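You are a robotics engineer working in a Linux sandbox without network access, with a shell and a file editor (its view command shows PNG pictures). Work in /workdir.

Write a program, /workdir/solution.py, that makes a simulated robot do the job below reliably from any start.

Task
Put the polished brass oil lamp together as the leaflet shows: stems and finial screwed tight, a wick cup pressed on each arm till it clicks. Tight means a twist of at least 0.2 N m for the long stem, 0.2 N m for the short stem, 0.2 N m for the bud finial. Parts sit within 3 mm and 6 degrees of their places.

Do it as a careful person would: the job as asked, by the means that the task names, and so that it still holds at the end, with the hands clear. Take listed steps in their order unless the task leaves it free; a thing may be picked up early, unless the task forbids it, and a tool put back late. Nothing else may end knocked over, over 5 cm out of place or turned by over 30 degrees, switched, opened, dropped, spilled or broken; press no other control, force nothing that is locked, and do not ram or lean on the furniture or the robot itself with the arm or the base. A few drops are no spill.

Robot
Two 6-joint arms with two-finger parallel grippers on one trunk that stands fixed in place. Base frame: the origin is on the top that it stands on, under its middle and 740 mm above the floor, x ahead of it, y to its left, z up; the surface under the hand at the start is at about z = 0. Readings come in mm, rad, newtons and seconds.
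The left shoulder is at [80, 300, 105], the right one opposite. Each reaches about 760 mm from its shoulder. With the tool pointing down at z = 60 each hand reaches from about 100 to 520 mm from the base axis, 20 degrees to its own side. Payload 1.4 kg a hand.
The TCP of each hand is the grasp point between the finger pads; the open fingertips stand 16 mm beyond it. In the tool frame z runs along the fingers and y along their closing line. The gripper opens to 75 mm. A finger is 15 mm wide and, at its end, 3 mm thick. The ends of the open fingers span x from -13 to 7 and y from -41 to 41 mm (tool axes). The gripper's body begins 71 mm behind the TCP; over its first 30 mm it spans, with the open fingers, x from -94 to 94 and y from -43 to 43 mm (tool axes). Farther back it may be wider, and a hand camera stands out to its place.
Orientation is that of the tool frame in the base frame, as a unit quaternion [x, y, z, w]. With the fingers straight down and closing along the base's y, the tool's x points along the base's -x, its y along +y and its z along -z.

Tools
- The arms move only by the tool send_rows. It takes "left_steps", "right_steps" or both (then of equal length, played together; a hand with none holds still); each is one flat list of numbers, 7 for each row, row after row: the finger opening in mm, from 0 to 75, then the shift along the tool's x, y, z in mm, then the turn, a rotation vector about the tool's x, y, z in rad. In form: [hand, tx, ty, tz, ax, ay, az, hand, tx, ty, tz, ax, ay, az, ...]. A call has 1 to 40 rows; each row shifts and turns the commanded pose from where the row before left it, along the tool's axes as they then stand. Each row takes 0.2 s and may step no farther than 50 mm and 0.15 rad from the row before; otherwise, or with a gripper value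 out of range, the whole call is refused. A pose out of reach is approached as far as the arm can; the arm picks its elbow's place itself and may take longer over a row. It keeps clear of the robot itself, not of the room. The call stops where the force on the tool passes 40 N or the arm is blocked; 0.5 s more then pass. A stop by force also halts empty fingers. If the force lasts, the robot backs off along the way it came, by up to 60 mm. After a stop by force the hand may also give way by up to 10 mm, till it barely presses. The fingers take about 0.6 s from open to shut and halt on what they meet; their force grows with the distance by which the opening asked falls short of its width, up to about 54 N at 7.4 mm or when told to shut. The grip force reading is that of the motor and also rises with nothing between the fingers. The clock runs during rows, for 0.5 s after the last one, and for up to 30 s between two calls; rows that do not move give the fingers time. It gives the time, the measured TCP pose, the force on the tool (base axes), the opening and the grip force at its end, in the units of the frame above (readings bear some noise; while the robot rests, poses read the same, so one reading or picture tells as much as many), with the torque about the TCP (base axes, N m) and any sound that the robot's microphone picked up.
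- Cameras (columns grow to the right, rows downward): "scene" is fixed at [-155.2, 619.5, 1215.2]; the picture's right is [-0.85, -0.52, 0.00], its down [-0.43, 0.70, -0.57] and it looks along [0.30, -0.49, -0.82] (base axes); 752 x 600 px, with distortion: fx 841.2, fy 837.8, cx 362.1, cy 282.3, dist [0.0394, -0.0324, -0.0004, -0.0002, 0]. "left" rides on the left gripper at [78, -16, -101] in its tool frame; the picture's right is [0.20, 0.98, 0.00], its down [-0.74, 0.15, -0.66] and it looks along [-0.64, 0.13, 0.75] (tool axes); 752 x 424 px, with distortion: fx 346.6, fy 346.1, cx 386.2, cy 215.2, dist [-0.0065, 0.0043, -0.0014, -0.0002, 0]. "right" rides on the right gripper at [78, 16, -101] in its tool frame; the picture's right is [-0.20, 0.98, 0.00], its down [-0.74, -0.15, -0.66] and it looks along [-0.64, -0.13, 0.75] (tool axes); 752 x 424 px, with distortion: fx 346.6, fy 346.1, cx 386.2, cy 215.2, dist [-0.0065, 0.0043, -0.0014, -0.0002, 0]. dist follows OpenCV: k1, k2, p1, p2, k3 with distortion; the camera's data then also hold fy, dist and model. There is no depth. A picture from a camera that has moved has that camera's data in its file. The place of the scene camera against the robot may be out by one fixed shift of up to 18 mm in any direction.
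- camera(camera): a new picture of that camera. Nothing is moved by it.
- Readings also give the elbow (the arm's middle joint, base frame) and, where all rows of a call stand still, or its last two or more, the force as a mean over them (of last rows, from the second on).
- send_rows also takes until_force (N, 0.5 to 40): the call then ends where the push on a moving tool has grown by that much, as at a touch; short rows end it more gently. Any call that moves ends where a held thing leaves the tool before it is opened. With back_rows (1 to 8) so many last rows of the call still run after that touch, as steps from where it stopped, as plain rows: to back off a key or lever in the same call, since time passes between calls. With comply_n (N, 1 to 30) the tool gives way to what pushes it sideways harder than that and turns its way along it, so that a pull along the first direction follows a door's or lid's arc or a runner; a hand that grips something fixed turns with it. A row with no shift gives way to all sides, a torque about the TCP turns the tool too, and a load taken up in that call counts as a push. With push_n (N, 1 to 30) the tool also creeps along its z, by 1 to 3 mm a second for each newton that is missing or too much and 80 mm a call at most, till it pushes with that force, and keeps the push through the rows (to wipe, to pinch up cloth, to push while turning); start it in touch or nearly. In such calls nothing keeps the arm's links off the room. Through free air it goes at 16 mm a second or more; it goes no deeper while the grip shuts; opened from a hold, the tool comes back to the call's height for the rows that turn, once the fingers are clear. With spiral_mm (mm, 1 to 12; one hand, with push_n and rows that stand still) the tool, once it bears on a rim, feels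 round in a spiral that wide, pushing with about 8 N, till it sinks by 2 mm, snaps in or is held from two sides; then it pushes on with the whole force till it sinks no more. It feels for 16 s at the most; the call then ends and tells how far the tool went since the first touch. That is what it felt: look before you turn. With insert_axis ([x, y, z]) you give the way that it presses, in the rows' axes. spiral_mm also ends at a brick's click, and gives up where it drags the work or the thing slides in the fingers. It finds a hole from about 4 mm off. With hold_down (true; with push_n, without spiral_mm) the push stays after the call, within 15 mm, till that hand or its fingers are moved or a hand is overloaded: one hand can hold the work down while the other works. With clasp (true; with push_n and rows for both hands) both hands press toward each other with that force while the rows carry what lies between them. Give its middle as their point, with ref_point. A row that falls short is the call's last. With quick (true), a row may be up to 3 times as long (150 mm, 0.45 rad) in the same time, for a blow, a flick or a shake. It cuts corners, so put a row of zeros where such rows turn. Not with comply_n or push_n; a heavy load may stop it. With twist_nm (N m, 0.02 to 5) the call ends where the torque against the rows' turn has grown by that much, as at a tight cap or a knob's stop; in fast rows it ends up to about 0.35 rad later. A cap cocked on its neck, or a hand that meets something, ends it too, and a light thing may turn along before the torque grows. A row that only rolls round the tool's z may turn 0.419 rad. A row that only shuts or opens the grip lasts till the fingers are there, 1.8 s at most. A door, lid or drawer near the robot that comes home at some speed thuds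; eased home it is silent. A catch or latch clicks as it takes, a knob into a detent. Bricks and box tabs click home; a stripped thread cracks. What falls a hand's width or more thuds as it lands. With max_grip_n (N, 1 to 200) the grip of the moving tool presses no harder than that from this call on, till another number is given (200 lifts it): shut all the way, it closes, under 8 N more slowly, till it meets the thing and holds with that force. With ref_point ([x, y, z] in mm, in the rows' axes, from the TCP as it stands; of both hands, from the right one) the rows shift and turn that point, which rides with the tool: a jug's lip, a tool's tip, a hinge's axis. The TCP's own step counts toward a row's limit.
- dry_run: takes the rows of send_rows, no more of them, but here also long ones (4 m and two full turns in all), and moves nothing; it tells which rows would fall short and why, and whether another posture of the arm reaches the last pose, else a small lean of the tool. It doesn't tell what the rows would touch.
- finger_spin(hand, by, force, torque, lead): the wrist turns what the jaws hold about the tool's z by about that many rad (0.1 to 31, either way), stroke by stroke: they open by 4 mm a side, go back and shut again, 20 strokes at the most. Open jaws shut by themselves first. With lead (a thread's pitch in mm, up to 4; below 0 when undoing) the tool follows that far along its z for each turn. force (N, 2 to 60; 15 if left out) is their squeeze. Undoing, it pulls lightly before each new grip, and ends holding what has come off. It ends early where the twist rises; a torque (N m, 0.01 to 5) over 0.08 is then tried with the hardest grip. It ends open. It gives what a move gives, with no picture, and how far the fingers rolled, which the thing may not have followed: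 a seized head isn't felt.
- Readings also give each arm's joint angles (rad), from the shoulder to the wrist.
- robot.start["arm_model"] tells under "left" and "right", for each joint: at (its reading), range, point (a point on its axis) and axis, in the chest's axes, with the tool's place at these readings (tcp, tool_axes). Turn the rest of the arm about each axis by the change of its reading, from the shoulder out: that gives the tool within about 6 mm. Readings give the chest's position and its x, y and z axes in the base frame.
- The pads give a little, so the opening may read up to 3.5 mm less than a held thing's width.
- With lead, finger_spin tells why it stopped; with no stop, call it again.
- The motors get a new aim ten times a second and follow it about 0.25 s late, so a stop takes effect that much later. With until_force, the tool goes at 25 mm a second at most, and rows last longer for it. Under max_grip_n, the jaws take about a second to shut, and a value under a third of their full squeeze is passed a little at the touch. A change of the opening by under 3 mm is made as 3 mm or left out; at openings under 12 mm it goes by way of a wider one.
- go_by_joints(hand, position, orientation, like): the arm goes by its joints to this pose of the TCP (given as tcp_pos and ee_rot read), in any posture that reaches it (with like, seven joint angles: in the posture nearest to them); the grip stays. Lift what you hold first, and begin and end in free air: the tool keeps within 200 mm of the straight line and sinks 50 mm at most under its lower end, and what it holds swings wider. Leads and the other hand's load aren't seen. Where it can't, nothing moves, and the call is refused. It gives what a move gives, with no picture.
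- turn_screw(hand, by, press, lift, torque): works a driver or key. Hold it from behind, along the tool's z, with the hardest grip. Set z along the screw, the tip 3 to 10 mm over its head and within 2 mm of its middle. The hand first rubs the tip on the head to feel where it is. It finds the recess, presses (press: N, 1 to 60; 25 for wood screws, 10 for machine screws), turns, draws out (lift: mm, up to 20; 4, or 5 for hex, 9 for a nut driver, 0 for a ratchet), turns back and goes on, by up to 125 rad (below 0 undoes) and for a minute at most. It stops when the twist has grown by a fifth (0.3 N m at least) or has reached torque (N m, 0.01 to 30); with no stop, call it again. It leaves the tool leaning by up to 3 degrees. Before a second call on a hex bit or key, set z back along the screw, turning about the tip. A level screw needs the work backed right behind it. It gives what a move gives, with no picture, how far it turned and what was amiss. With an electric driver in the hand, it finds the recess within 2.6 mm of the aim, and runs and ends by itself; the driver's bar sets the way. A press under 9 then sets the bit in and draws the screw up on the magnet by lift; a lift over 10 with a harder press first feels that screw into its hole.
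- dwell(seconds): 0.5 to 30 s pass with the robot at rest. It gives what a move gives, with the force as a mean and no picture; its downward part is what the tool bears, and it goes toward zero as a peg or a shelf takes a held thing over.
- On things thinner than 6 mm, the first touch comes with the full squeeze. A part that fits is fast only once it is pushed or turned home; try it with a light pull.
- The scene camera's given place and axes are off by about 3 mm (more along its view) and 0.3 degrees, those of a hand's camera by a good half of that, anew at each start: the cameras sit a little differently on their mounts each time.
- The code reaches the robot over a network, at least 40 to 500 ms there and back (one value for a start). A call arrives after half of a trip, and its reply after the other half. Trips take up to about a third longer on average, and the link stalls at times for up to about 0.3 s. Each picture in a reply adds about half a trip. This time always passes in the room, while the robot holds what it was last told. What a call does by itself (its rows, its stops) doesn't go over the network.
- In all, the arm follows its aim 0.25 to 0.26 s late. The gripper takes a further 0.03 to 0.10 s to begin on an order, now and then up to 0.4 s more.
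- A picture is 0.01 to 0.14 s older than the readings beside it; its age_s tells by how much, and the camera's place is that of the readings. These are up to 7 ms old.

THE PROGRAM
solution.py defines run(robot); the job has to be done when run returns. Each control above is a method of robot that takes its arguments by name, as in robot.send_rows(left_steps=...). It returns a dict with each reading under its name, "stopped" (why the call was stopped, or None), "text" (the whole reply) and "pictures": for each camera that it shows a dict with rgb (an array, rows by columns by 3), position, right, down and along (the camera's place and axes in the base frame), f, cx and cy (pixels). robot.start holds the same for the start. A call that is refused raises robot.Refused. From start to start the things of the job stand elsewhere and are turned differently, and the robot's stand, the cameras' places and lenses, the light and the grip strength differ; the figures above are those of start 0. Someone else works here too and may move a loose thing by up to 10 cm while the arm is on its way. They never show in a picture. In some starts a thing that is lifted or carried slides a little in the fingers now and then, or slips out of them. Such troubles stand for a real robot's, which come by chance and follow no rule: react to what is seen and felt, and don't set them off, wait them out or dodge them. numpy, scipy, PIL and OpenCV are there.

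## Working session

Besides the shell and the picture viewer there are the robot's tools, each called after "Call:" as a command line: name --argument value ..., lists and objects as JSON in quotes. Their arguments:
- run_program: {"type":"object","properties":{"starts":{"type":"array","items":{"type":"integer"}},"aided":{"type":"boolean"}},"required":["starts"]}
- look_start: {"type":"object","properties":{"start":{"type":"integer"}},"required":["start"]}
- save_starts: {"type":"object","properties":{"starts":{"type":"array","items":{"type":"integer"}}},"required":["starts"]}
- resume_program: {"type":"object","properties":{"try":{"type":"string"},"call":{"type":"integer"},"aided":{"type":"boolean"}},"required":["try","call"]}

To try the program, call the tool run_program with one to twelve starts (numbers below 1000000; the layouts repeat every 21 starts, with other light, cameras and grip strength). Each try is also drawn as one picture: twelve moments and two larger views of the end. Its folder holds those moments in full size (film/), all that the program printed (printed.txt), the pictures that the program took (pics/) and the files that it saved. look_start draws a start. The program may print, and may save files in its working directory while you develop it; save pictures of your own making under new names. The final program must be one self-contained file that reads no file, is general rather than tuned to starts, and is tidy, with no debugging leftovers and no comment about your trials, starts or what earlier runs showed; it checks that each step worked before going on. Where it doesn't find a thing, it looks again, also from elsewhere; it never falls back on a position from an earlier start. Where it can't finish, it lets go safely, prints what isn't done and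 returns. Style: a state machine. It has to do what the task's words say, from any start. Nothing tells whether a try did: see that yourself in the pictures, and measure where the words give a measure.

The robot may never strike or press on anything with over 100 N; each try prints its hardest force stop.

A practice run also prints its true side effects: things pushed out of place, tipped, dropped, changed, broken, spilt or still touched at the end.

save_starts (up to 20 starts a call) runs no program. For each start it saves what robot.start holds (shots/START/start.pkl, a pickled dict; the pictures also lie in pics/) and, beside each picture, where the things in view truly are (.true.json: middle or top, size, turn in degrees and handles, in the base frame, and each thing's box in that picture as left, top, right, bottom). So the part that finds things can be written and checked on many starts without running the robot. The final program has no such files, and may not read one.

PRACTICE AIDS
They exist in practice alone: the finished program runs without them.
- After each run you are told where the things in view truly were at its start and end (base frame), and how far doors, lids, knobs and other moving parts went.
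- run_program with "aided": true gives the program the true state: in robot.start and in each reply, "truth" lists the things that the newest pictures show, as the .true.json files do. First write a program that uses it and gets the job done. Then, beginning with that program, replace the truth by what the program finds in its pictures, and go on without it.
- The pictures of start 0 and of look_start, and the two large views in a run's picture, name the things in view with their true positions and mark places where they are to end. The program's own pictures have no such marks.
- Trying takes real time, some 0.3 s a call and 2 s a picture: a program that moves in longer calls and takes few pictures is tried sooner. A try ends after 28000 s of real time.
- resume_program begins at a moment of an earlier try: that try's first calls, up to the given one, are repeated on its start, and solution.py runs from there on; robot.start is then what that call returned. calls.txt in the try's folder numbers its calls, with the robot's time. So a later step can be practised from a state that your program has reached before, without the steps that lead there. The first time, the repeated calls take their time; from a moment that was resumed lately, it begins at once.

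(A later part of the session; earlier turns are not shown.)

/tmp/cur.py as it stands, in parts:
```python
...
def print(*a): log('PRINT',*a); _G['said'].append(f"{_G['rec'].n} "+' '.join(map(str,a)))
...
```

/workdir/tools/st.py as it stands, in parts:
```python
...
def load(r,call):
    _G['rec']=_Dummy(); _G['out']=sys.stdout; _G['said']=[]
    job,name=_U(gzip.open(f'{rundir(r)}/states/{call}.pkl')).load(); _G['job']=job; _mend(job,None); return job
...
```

Call:
run_program --starts '[76,77,78,79,80,81,82,83,84]'

```text
start 76: the program ran to its end; ended at 1657 s after 1099 calls; force stops 0; side effects: none; picture: runs/047_start76/film.png
truly, at the start (base frame, mm): lamp foot middle [372.0, 107.0, 46.0], turned 179.0 degrees; wide drip dish middle [249.0, 444.0, 10.0], turned 103.0 degrees; large bead middle [548.0, 346.0, 14.0], turned 87.0 degrees; five-armed ring middle [459.0, -197.0, 12.0], turned -102.0 degrees; small bead middle [224.0, 236.0, 10.0], turned 105.0 degrees; small star dish middle [465.0, 505.0, 11.0], turned -34.0 degrees; long stem middle [516.0, 160.0, 14.0], turned -3.0 degrees; short stem middle [473.0, 351.0, 13.0], turned -142.0 degrees; bud finial middle [552.0, 1.0, 13.0], turned -66.0 degrees; wick cup middle [405.0, 265.0, 11.0], turned 110.0 degrees; wick cup middle [206.0, 158.0, 11.0], turned 79.0 degrees; wick cup middle [272.0, -44.0, 11.0], turned -51.0 degrees; wick cup middle [453.0, -394.0, 11.0], turned 78.0 degrees; wick cup middle [174.0, -246.0, 11.0], turned -173.0 degrees; leaflet middle [697.0, 109.0, 133.0], turned -90.0 degrees
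truly, at the end (base frame, mm): lamp foot middle [282.0, 6.0, 46.0], turned 173.0 degrees; wide drip dish middle [282.0, 6.0, 44.0], turned -31.0 degrees; large bead middle [282.0, 7.0, 68.0], turned -6.0 degrees; five-armed ring middle [275.0, 7.0, 144.0], turned -91.0 degrees; small bead middle [281.0, 7.0, 166.0], turned 75.0 degrees; small star dish middle [281.0, 6.0, 225.0], turned -88.0 degrees; long stem middle [282.0, 6.0, 133.0], turned 115.0 degrees; short stem middle [282.0, 6.0, 210.0], turned 127.0 degrees; bud finial middle [282.0, 6.0, 263.0], turned -4.0 degrees; wick cup middle [337.0, 46.0, 157.0], turned 16.0 degrees; wick cup middle [261.0, 72.0, 157.0], turned 115.0 degrees; wick cup middle [260.0, -57.0, 157.0], turned -132.0 degrees; wick cup middle [336.0, -33.0, 157.0], turned -2.0 degrees; wick cup middle [213.0, 8.0, 157.0], turned -67.0 degrees
pick: the bud finial is not where it was seen
pick: the wick cup slipped out of the fingers

start 77: the program ran to its end; ended at 1739 s after 1008 calls; force stops 0; side effects: none; picture: runs/047_start77/film.png
truly, at the start (base frame, mm): lamp foot middle [343.0, 29.0, 46.0], turned -1.0 degrees; wide drip dish middle [203.0, 415.0, 10.0], turned -46.0 degrees; large bead middle [406.0, 179.0, 14.0], turned -177.0 degrees; five-armed ring middle [367.0, -201.0, 12.0], turned -29.0 degrees; small bead middle [340.0, 191.0, 10.0], turned 112.0 degrees; small star dish middle [405.0, 289.0, 11.0], turned 71.0 degrees; long stem middle [335.0, 527.0, 14.0], turned -100.0 degrees; short stem middle [475.0, 54.0, 13.0], turned 50.0 degrees; bud finial middle [544.0, -318.0, 13.0], turned 84.0 degrees; wick cup middle [552.0, -143.0, 11.0], turned -15.0 degrees; wick cup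 middle [293.0, -367.0, 11.0], turned -33.0 degrees; wick cup middle [176.0, -92.0, 11.0], turned 107.0 degrees; wick cup middle [513.0, -16.0, 11.0], turned 154.0 degrees; wick cup middle [241.0, 201.0, 11.0], turned 104.0 degrees; leaflet middle [664.0, 143.0, 133.0], turned -88.0 degrees
truly, at the end (base frame, mm): lamp foot middle [277.0, 6.0, 46.0], turned -4.0 degrees; wide drip dish middle [277.0, 6.0, 44.0], turned 146.0 degrees; large bead middle [276.0, 7.0, 68.0], turned 111.0 degrees; five-armed ring middle [275.0, 0.0, 144.0], turned -19.0 degrees; small bead middle [277.0, 6.0, 166.0], turned 72.0 degrees; small star dish middle [277.0, 5.0, 225.0], turned 55.0 degrees; long stem middle [277.0, 6.0, 133.0], turned 86.0 degrees; short stem middle [277.0, 6.0, 210.0], turned 120.0 degrees; bud finial middle [277.0, 6.0, 263.0], turned -110.0 degrees; wick cup middle [331.0, -35.0, 157.0], turned 79.0 degrees; wick cup middle [333.0, 45.0, 157.0], turned -68.0 degrees; wick cup middle [255.0, -58.0, 157.0], turned 79.0 degrees; wick cup middle [209.0, 7.0, 157.0], turned 164.0 degrees; wick cup middle [257.0, 71.0, 157.0], turned 125.0 degrees

start 78: the program ran to its end; ended at 1969 s after 1175 calls; force stops 0; side effects: none; picture: runs/047_start78/film.png
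truly, at the start (base frame, mm): lamp foot middle [401.0, 108.0, 46.0], turned 89.0 degrees; wide drip dish middle [285.0, 468.0, 10.0], turned 170.0 degrees; large bead middle [241.0, 206.0, 14.0], turned -113.0 degrees; five-armed ring middle [474.0, -189.0, 12.0], turned -78.0 degrees; small bead middle [406.0, 330.0, 10.0], turned 35.0 degrees; small star dish middle [512.0, 487.0, 11.0], turned 61.0 degrees; long stem middle [336.0, 260.0, 14.0], turned 165.0 degrees; short stem middle [531.0, 91.0, 13.0], turned -131.0 degrees; bud finial middle [159.0, -54.0, 13.0], turned -76.0 degrees; wick cup middle [340.0, -338.0, 11.0], turned -59.0 degrees; wick cup middle [190.0, 44.0, 11.0], turned 11.0 degrees; wick cup middle [142.0, -136.0, 11.0], turned -130.0 degrees; wick cup middle [247.0, -191.0, 11.0], turned -159.0 degrees; wick cup middle [261.0, -265.0, 11.0], turned 139.0 degrees; leaflet middle [699.0, 77.0, 133.0], turned -91.0 degrees
truly, at the end (base frame, mm): lamp foot middle [292.0, -34.0, 46.0], turned 78.0 degrees; wide drip dish middle [292.0, -34.0, 44.0], turned 52.0 degrees; large bead middle [291.0, -33.0, 68.0], turned 161.0 degrees; five-armed ring middle [289.0, -39.0, 144.0], turned -36.0 degrees; small bead middle [292.0, -33.0, 166.0], turned -56.0 degrees; small star dish middle [292.0, -33.0, 225.0], turned -34.0 degrees; long stem middle [292.0, -34.0, 133.0], turned 118.0 degrees; short stem middle [292.0, -34.0, 210.0], turned 83.0 degrees; bud finial middle [292.0, -34.0, 263.0], turned 128.0 degrees; wick cup middle [357.0, -13.0, 157.0], turned -137.0 degrees; wick cup middle [228.0, -13.0, 157.0], turned -82.0 degrees; wick cup middle [253.0, -89.0, 157.0], turned 151.0 degrees; wick cup middle [332.0, -89.0, 157.0],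 turned -82.0 degrees

start 79: the program ran to its end; ended at 1984 s after 1129 calls; force stops 0; side effects: none; picture: runs/047_start79/film.png
truly, at the start (base frame, mm): lamp foot middle [468.0, 10.0, 46.0], turned -69.0 degrees; wide drip dish middle [339.0, 460.0, 10.0], turned -145.0 degrees; large bead middle [425.0, 302.0, 14.0], turned 3.0 degrees; five-armed ring middle [477.0, -231.0, 12.0], turned -107.0 degrees; small bead middle [250.0, 79.0, 10.0], turned 65.0 degrees; small star dish middle [459.0, 194.0, 11.0], turned -47.0 degrees; long stem middle [329.0, 170.0, 14.0], turned -79.0 degrees; short stem middle [233.0, 195.0, 13.0], turned -78.0 degrees; bud finial middle [419.0, -403.0, 13.0], turned 83.0 degrees; wick cup middle [221.0, -254.0, 11.0], turned -109.0 degrees; wick cup middle [291.0, -246.0, 11.0], turned 88.0 degrees; wick cup middle [270.0, 11.0, 11.0], turned -99.0 degrees; wick cup middle [111.0, -106.0, 11.0], turned 120.0 degrees; leaflet middle [700.0, 39.0, 133.0], turned -91.0 degrees
truly, at the end (base frame, mm): lamp foot middle [282.0, -3.0, 46.0], turned -141.0 degrees; wide drip dish middle [282.0, -3.0, 44.0], turned 130.0 degrees; large bead middle [282.0, -3.0, 68.0], turned -32.0 degrees; five-armed ring middle [276.0, -3.0, 144.0], turned -92.0 degrees; small bead middle [282.0, -3.0, 166.0], turned 85.0 degrees; small star dish middle [283.0, -3.0, 225.0], turned -90.0 degrees; long stem middle [282.0, -3.0, 133.0], turned 103.0 degrees; short stem middle [282.0, -3.0, 210.0], turned 121.0 degrees; bud finial middle [282.0, -3.0, 263.0], turned -120.0 degrees; wick cup middle [339.0, 36.0, 157.0], turned -139.0 degrees; wick cup middle [336.0, -44.0, 157.0], turned -135.0 degrees; wick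 cup middle [260.0, -67.0, 157.0], turned -177.0 degrees; wick cup middle [263.0, 62.0, 157.0], turned 138.0 degrees; wick cup middle [215.0, -1.0, 157.0], turned -156.0 degrees

start 80: the program ran to its end; ended at 2176 s after 1183 calls; force stops 0; side effects: none; picture: runs/047_start80/film.png
truly, at the start (base frame, mm): lamp foot middle [370.0, 100.0, 46.0], turned -90.0 degrees; wide drip dish middle [168.0, 425.0, 10.0], turned 75.0 degrees; large bead middle [209.0, 188.0, 14.0], turned 24.0 degrees; five-armed ring middle [462.0, -133.0, 12.0], turned -105.0 degrees; small bead middle [237.0, 86.0, 10.0], turned 101.0 degrees; small star dish middle [328.0, 413.0, 11.0], turned 179.0 degrees; long stem middle [377.0, 273.0, 14.0], turned 161.0 degrees; short stem middle [278.0, 530.0, 13.0], turned -176.0 degrees; bud finial middle [495.0, -270.0, 13.0], turned -87.0 degrees; wick cup middle [119.0, -14.0, 11.0], turned 40.0 degrees; wick cup middle [272.0, -37.0, 11.0], turned 75.0 degrees; wick cup middle [397.0, -312.0, 11.0], turned -42.0 degrees; wick cup middle [503.0, 79.0, 11.0], turned 133.0 degrees; wick cup middle [204.0, -133.0, 11.0], turned 174.0 degrees; leaflet middle [673.0, 104.0, 133.0], turned -88.0 degrees
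truly, at the end (base frame, mm): lamp foot middle [296.0, -27.0, 46.0], turned -104.0 degrees; wide drip dish middle [296.0, -28.0, 44.0], turned -103.0 degrees; large bead middle [296.0, -27.0, 68.0], turned -39.0 degrees; five-armed ring middle [290.0, -27.0, 144.0], turned -96.0 degrees; small bead middle [296.0, -27.0, 166.0], turned 90.0 degrees; small star dish middle [295.0, -27.0, 225.0], turned 120.0 degrees; long stem middle [296.0, -27.0, 133.0], turned 122.0 degrees; short stem middle [296.0, -27.0, 210.0], turned 126.0 degrees; bud finial middle [296.0, -27.0, 263.0], turned -133.0 degrees; wick cup middle [282.0, 39.0, 157.0], turned 83.0 degrees; wick cup middle [228.0, -21.0, 157.0], turned 28.0 degrees; wick cup middle [347.0, -72.0, 157.0], turned 56.0 degrees; wick cup middle [355.0, 7.0, 157.0], turned 46.0 degrees; wick cup middle [269.0, -90.0, 157.0], turned 142.0 degrees
pick: the five-armed ring is not where it was seen

start 81: the program ran to its end; ended at 1592 s after 1061 calls; force stops 0; side effects: none; picture: runs/047_start81/film.png
truly, at the start (base frame, mm): lamp foot middle [389.0, 169.0, 46.0], turned 140.0 degrees; wide drip dish middle [165.0, 478.0, 10.0], turned -27.0 degrees; large bead middle [418.0, 313.0, 14.0], turned -8.0 degrees; five-armed ring middle [452.0, -46.0, 12.0], turned -93.0 degrees; small bead middle [343.0, 429.0, 10.0], turned -106.0 degrees; small star dish middle [538.0, 583.0, 11.0], turned 41.0 degrees; long stem middle [278.0, 355.0, 14.0], turned -10.0 degrees; short stem middle [300.0, 547.0, 13.0], turned 5.0 degrees; bud finial middle [297.0, -233.0, 13.0], turned -60.0 degrees; wick cup middle [165.0, 12.0, 11.0], turned -14.0 degrees; wick cup middle [297.0, 4.0, 11.0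], turned -49.0 degrees; wick cup middle [133.0, -95.0, 11.0], turned 142.0 degrees; wick cup middle [224.0, 179.0, 11.0], turned 136.0 degrees; wick cup middle [451.0, -220.0, 11.0], turned 131.0 degrees; leaflet middle [648.0, 170.0, 133.0], turned -91.0 degrees
truly, at the end (base frame, mm): lamp foot middle [275.0, 5.0, 46.0], turned 113.0 degrees; wide drip dish middle [275.0, 5.0, 44.0], turned 147.0 degrees; large bead middle [274.0, 5.0, 68.0], turned -75.0 degrees; five-armed ring middle [268.0, 5.0, 144.0], turned -91.0 degrees; small bead middle [275.0, 5.0, 166.0], turned 32.0 degrees; small star dish middle [275.0, 5.0, 225.0], turned -18.0 degrees; long stem middle [275.0, 5.0, 133.0], turned 129.0 degrees; short stem middle [275.0, 5.0, 210.0], turned 107.0 degrees; bud finial middle [275.0, 5.0, 263.0], turned -122.0 degrees; wick cup middle [206.0, 6.0, 157.0], turned 4.0 degrees; wick cup middle [330.0, 44.0, 157.0], turned -161.0 degrees; wick cup middle [254.0, 69.0, 157.0], turned 150.0 degrees; wick cup middle [252.0, -60.0, 157.0], turned 166.0 degrees; wick cup middle [329.0, -36.0, 157.0], turned -140.0 degrees
pick: the small bead slipped out of the fingers

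start 82: the program ran to its end; ended at 1642 s after 1051 calls; force stops 0; side effects: none; picture: runs/047_start82/film.png
truly, at the start (base frame, mm): lamp foot middle [379.0, 209.0, 46.0], turned -8.0 degrees; wide drip dish middle [345.0, 615.0, 10.0], turned -109.0 degrees; large bead middle [418.0, 343.0, 14.0], turned -29.0 degrees; five-armed ring middle [524.0, -118.0, 12.0], turned 83.0 degrees; small bead middle [517.0, 325.0, 10.0], turned -67.0 degrees; small star dish middle [544.0, 526.0, 11.0], turned -174.0 degrees; long stem middle [282.0, 470.0, 14.0], turned -17.0 degrees; short stem middle [532.0, 143.0, 13.0], turned 157.0 degrees; bud finial middle [104.0, -103.0, 13.0], turned -116.0 degrees; wick cup middle [228.0, -89.0, 11.0], turned 170.0 degrees; wick cup middle [381.0, -34.0, 11.0], turned 5.0 degrees; wick cup middle [233.0, -210.0, 11.0], turned 41.0 degrees; wick cup middle [164.0, 194.0, 11.0], turned 82.0 degrees; wick cup middle [182.0, 44.0, 11.0], turned 28.0 degrees; leaflet middle [696.0, 231.0, 133.0], turned -91.0 degrees
truly, at the end (base frame, mm): lamp foot middle [277.0, 44.0, 46.0], turned -41.0 degrees; wide drip dish middle [277.0, 44.0, 44.0], turned 163.0 degrees; large bead middle [277.0, 45.0, 68.0], turned -153.0 degrees; five-armed ring middle [281.0, 49.0, 144.0], turned 138.0 degrees; small bead middle [277.0, 45.0, 166.0], turned -163.0 degrees; small star dish middle [277.0, 44.0, 225.0], turned 139.0 degrees; long stem middle [277.0, 44.0, 133.0], turned 126.0 degrees; short stem middle [277.0, 44.0, 210.0], turned 172.0 degrees; bud finial middle [277.0, 44.0, 263.0], turned -135.0 degrees; wick cup middle [243.0, 103.0, 157.0], turned 100.0 degrees; wick cup middle [269.0, -23.0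, 157.0], turned -17.0 degrees; wick cup middle [339.0, 16.0, 157.0], turned -178.0 degrees; wick cup middle [210.0, 30.0, 157.0], turned 47.0 degrees; wick cup middle [323.0, 94.0, 157.0], turned -98.0 degrees
press: row 1 (row 1: the arm would meet the robot's body; short by 4.0 mm and 0.017 rad)

start 83: the program ran to its end; ended at 1687 s after 1092 calls; force stops 0; side effects: none; picture: runs/047_start83/film.png
truly, at the start (base frame, mm): lamp foot middle [394.0, 117.0, 46.0], turned 26.0 degrees; wide drip dish middle [395.0, 438.0, 10.0], turned -132.0 degrees; large bead middle [703.0, 197.0, 14.0], turned 157.0 degrees; five-armed ring middle [289.0, -120.0, 12.0], turned -133.0 degrees; small bead middle [614.0, 398.0, 10.0], turned -104.0 degrees; small star dish middle [661.0, 306.0, 11.0], turned 125.0 degrees; long stem middle [497.0, 280.0, 14.0], turned 66.0 degrees; short stem middle [493.0, -7.0, 13.0], turned -137.0 degrees; bud finial middle [-18.0, -104.0, 13.0], turned -156.0 degrees; wick cup middle [86.0, -136.0, 11.0], turned -40.0 degrees; wick cup middle [343.0, 296.0, 11.0], turned 167.0 degrees; wick cup middle [120.0, 49.0, 11.0], turned -30.0 degrees; wick cup middle [163.0, -276.0, 11.0], turned 0.0 degrees; leaflet middle [654.0, -98.0, 133.0], turned -136.0 degrees
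truly, at the end (base frame, mm): lamp foot middle [270.0, 5.0, 46.0], turned 22.0 degrees; wide drip dish middle [271.0, 4.0, 44.0], turned 147.0 degrees; large bead middle [270.0, 5.0, 68.0], turned 65.0 degrees; five-armed ring middle [269.0, 11.0, 144.0], turned -166.0 degrees; small bead middle [270.0, 5.0, 166.0], turned 168.0 degrees; small star dish middle [270.0, 5.0, 225.0], turned 51.0 degrees; long stem middle [270.0, 5.0, 133.0], turned 128.0 degrees; short stem middle [270.0, 5.0, 210.0], turned 96.0 degrees; bud finial middle [270.0, 5.0, 263.0], turned -108.0 degrees; wick cup middle [203.0, 9.0, 157.0], turned 50.0 degrees; wick cup middle [246.0, -59.0, 157.0], turned 171.0 degrees; wick cup middle [328.0, 41.0, 157.0], turned 110.0 degrees; wick cup middle [254.0, 70.0, 157.0], turned 12.0 degrees; wick cup middle [323.0, -39.0, 157.0], turned -15.0 degrees
pick: a pose is out of reach

start 84: the program ran to its end; ended at 1751 s after 1092 calls; force stops 0; side effects: none; picture: runs/047_start84/film.png
truly, at the start (base frame, mm): lamp foot middle [322.0, 39.0, 46.0], turned -5.0 degrees; wide drip dish middle [280.0, 282.0, 10.0], turned -4.0 degrees; large bead middle [391.0, 246.0, 14.0], turned 72.0 degrees; five-armed ring middle [468.0, -250.0, 12.0], turned -15.0 degrees; small bead middle [521.0, 40.0, 10.0], turned 86.0 degrees; small star dish middle [494.0, 138.0, 11.0], turned 105.0 degrees; long stem middle [86.0, 106.0, 14.0], turned -46.0 degrees; short stem middle [291.0, -87.0, 13.0], turned -163.0 degrees; bud finial middle [456.0, -431.0, 13.0], turned -61.0 degrees; wick cup middle [321.0, -250.0, 11.0], turned 125.0 degrees; wick cup middle [146.0, -51.0, 11.0], turned 23.0 degrees; wick cup middle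 [225.0, -223.0, 11.0], turned -63.0 degrees; wick cup middle [366.0, -472.0, 11.0], turned 112.0 degrees; wick cup middle [299.0, -389.0, 11.0], turned 164.0 degrees; leaflet middle [689.0, -51.0, 133.0], turned -88.0 degrees
truly, at the end (base frame, mm): lamp foot middle [253.0, 43.0, 46.0], turned 13.0 degrees; wide drip dish middle [253.0, 43.0, 44.0], turned 3.0 degrees; large bead middle [253.0, 43.0, 68.0], turned 34.0 degrees; five-armed ring middle [251.0, 37.0, 144.0], turned -20.0 degrees; small bead middle [253.0, 44.0, 166.0], turned 14.0 degrees; small star dish middle [253.0, 43.0, 225.0], turned 125.0 degrees; short stem middle [253.0, 43.0, 210.0], turned 115.0 degrees; bud finial middle [253.0, 43.0, 263.0], turned -116.0 degrees; wick cup middle [230.0, -20.0, 157.0], turned -10.0 degrees; wick cup middle [310.0, 81.0, 157.0], turned 65.0 degrees; wick cup middle [185.0, 46.0, 157.0], turned -148.0 degrees
fit: row 4 (row 4: the arm can't take that pose from this posture; short by 7.0 mm and 0.035 rad)
```

```bash
cd /workdir && cmp solution.py runs/047_start84/solution.py; python - <<'E'
import glob,cv2,json,numpy as np
rows=[]
for s in (78,84,81,82):
    fs=sorted(glob.glob(f'/workdir/runs/047_start{s}/pics/*.png'),key=lambda f:int(f.split('/')[-1].split('_')[0]))[-8:]
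    def level(f):
        j=json.load(open(f[:-4]+'.json')); return abs(j['right'][2])<0.45
    pick=[f for f in fs if level(f)][-2:]
    print(s,[f.split('/')[-1] for f in pick],fs[-1].split('/')[-1])
    row=np.hstack([cv2.imread(f)[:,140:620] for f in pick]); cv2.putText(row,str(s),(5,25),0,.9,(255,255,255),2); rows.append(row)
cv2.imwrite('/workdir/my/end047.png',np.vstack([np.hstack(rows[:2]),np.hstack(rows[2:])]))
E
grep -n "open(\|truth\|DEV\|log(\|pickle\|import " solution.py
```

```text
78 ['1225_left.png', '1228_right.png'] 1238_right.png
84 ['1144_left.png', '1147_right.png'] 1153_left.png
81 ['1111_left.png', '1114_right.png'] 1118_left.png
82 ['1102_left.png', '1105_right.png'] 1109_left.png
9:import itertools
10:from collections import Counter, namedtuple
11:from functools import lru_cache
13:import cv2
14:import numpy as np
15:from scipy.spatial import ConvexHull
16:from scipy.spatial.transform import Rotation
1037:        pale = np.log(cv2.morphologyEx(picture.rgb[..., 2], cv2.MORPH_CLOSE, np.ones((5, 5))) + 10)
1640:    return cost + 4 * np.abs(np.log(far / distance)) + 3 * np.abs(down - elevation) + 5 * np.array(behind_post), tools
```

View /workdir/my/end047.png

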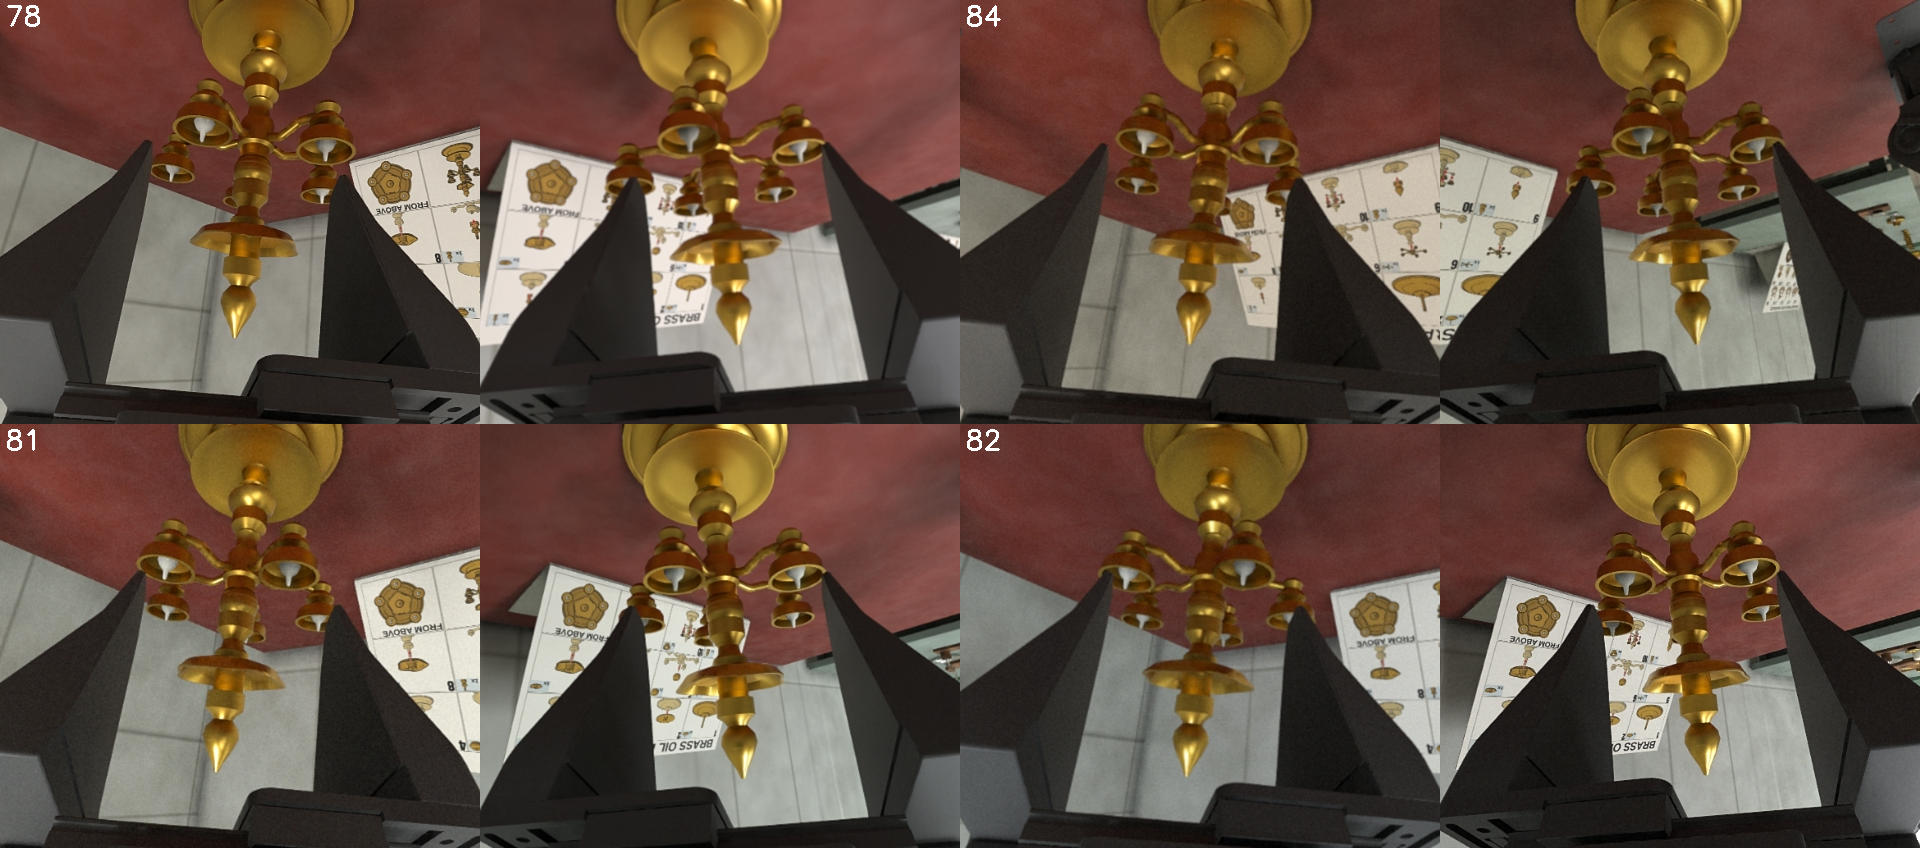

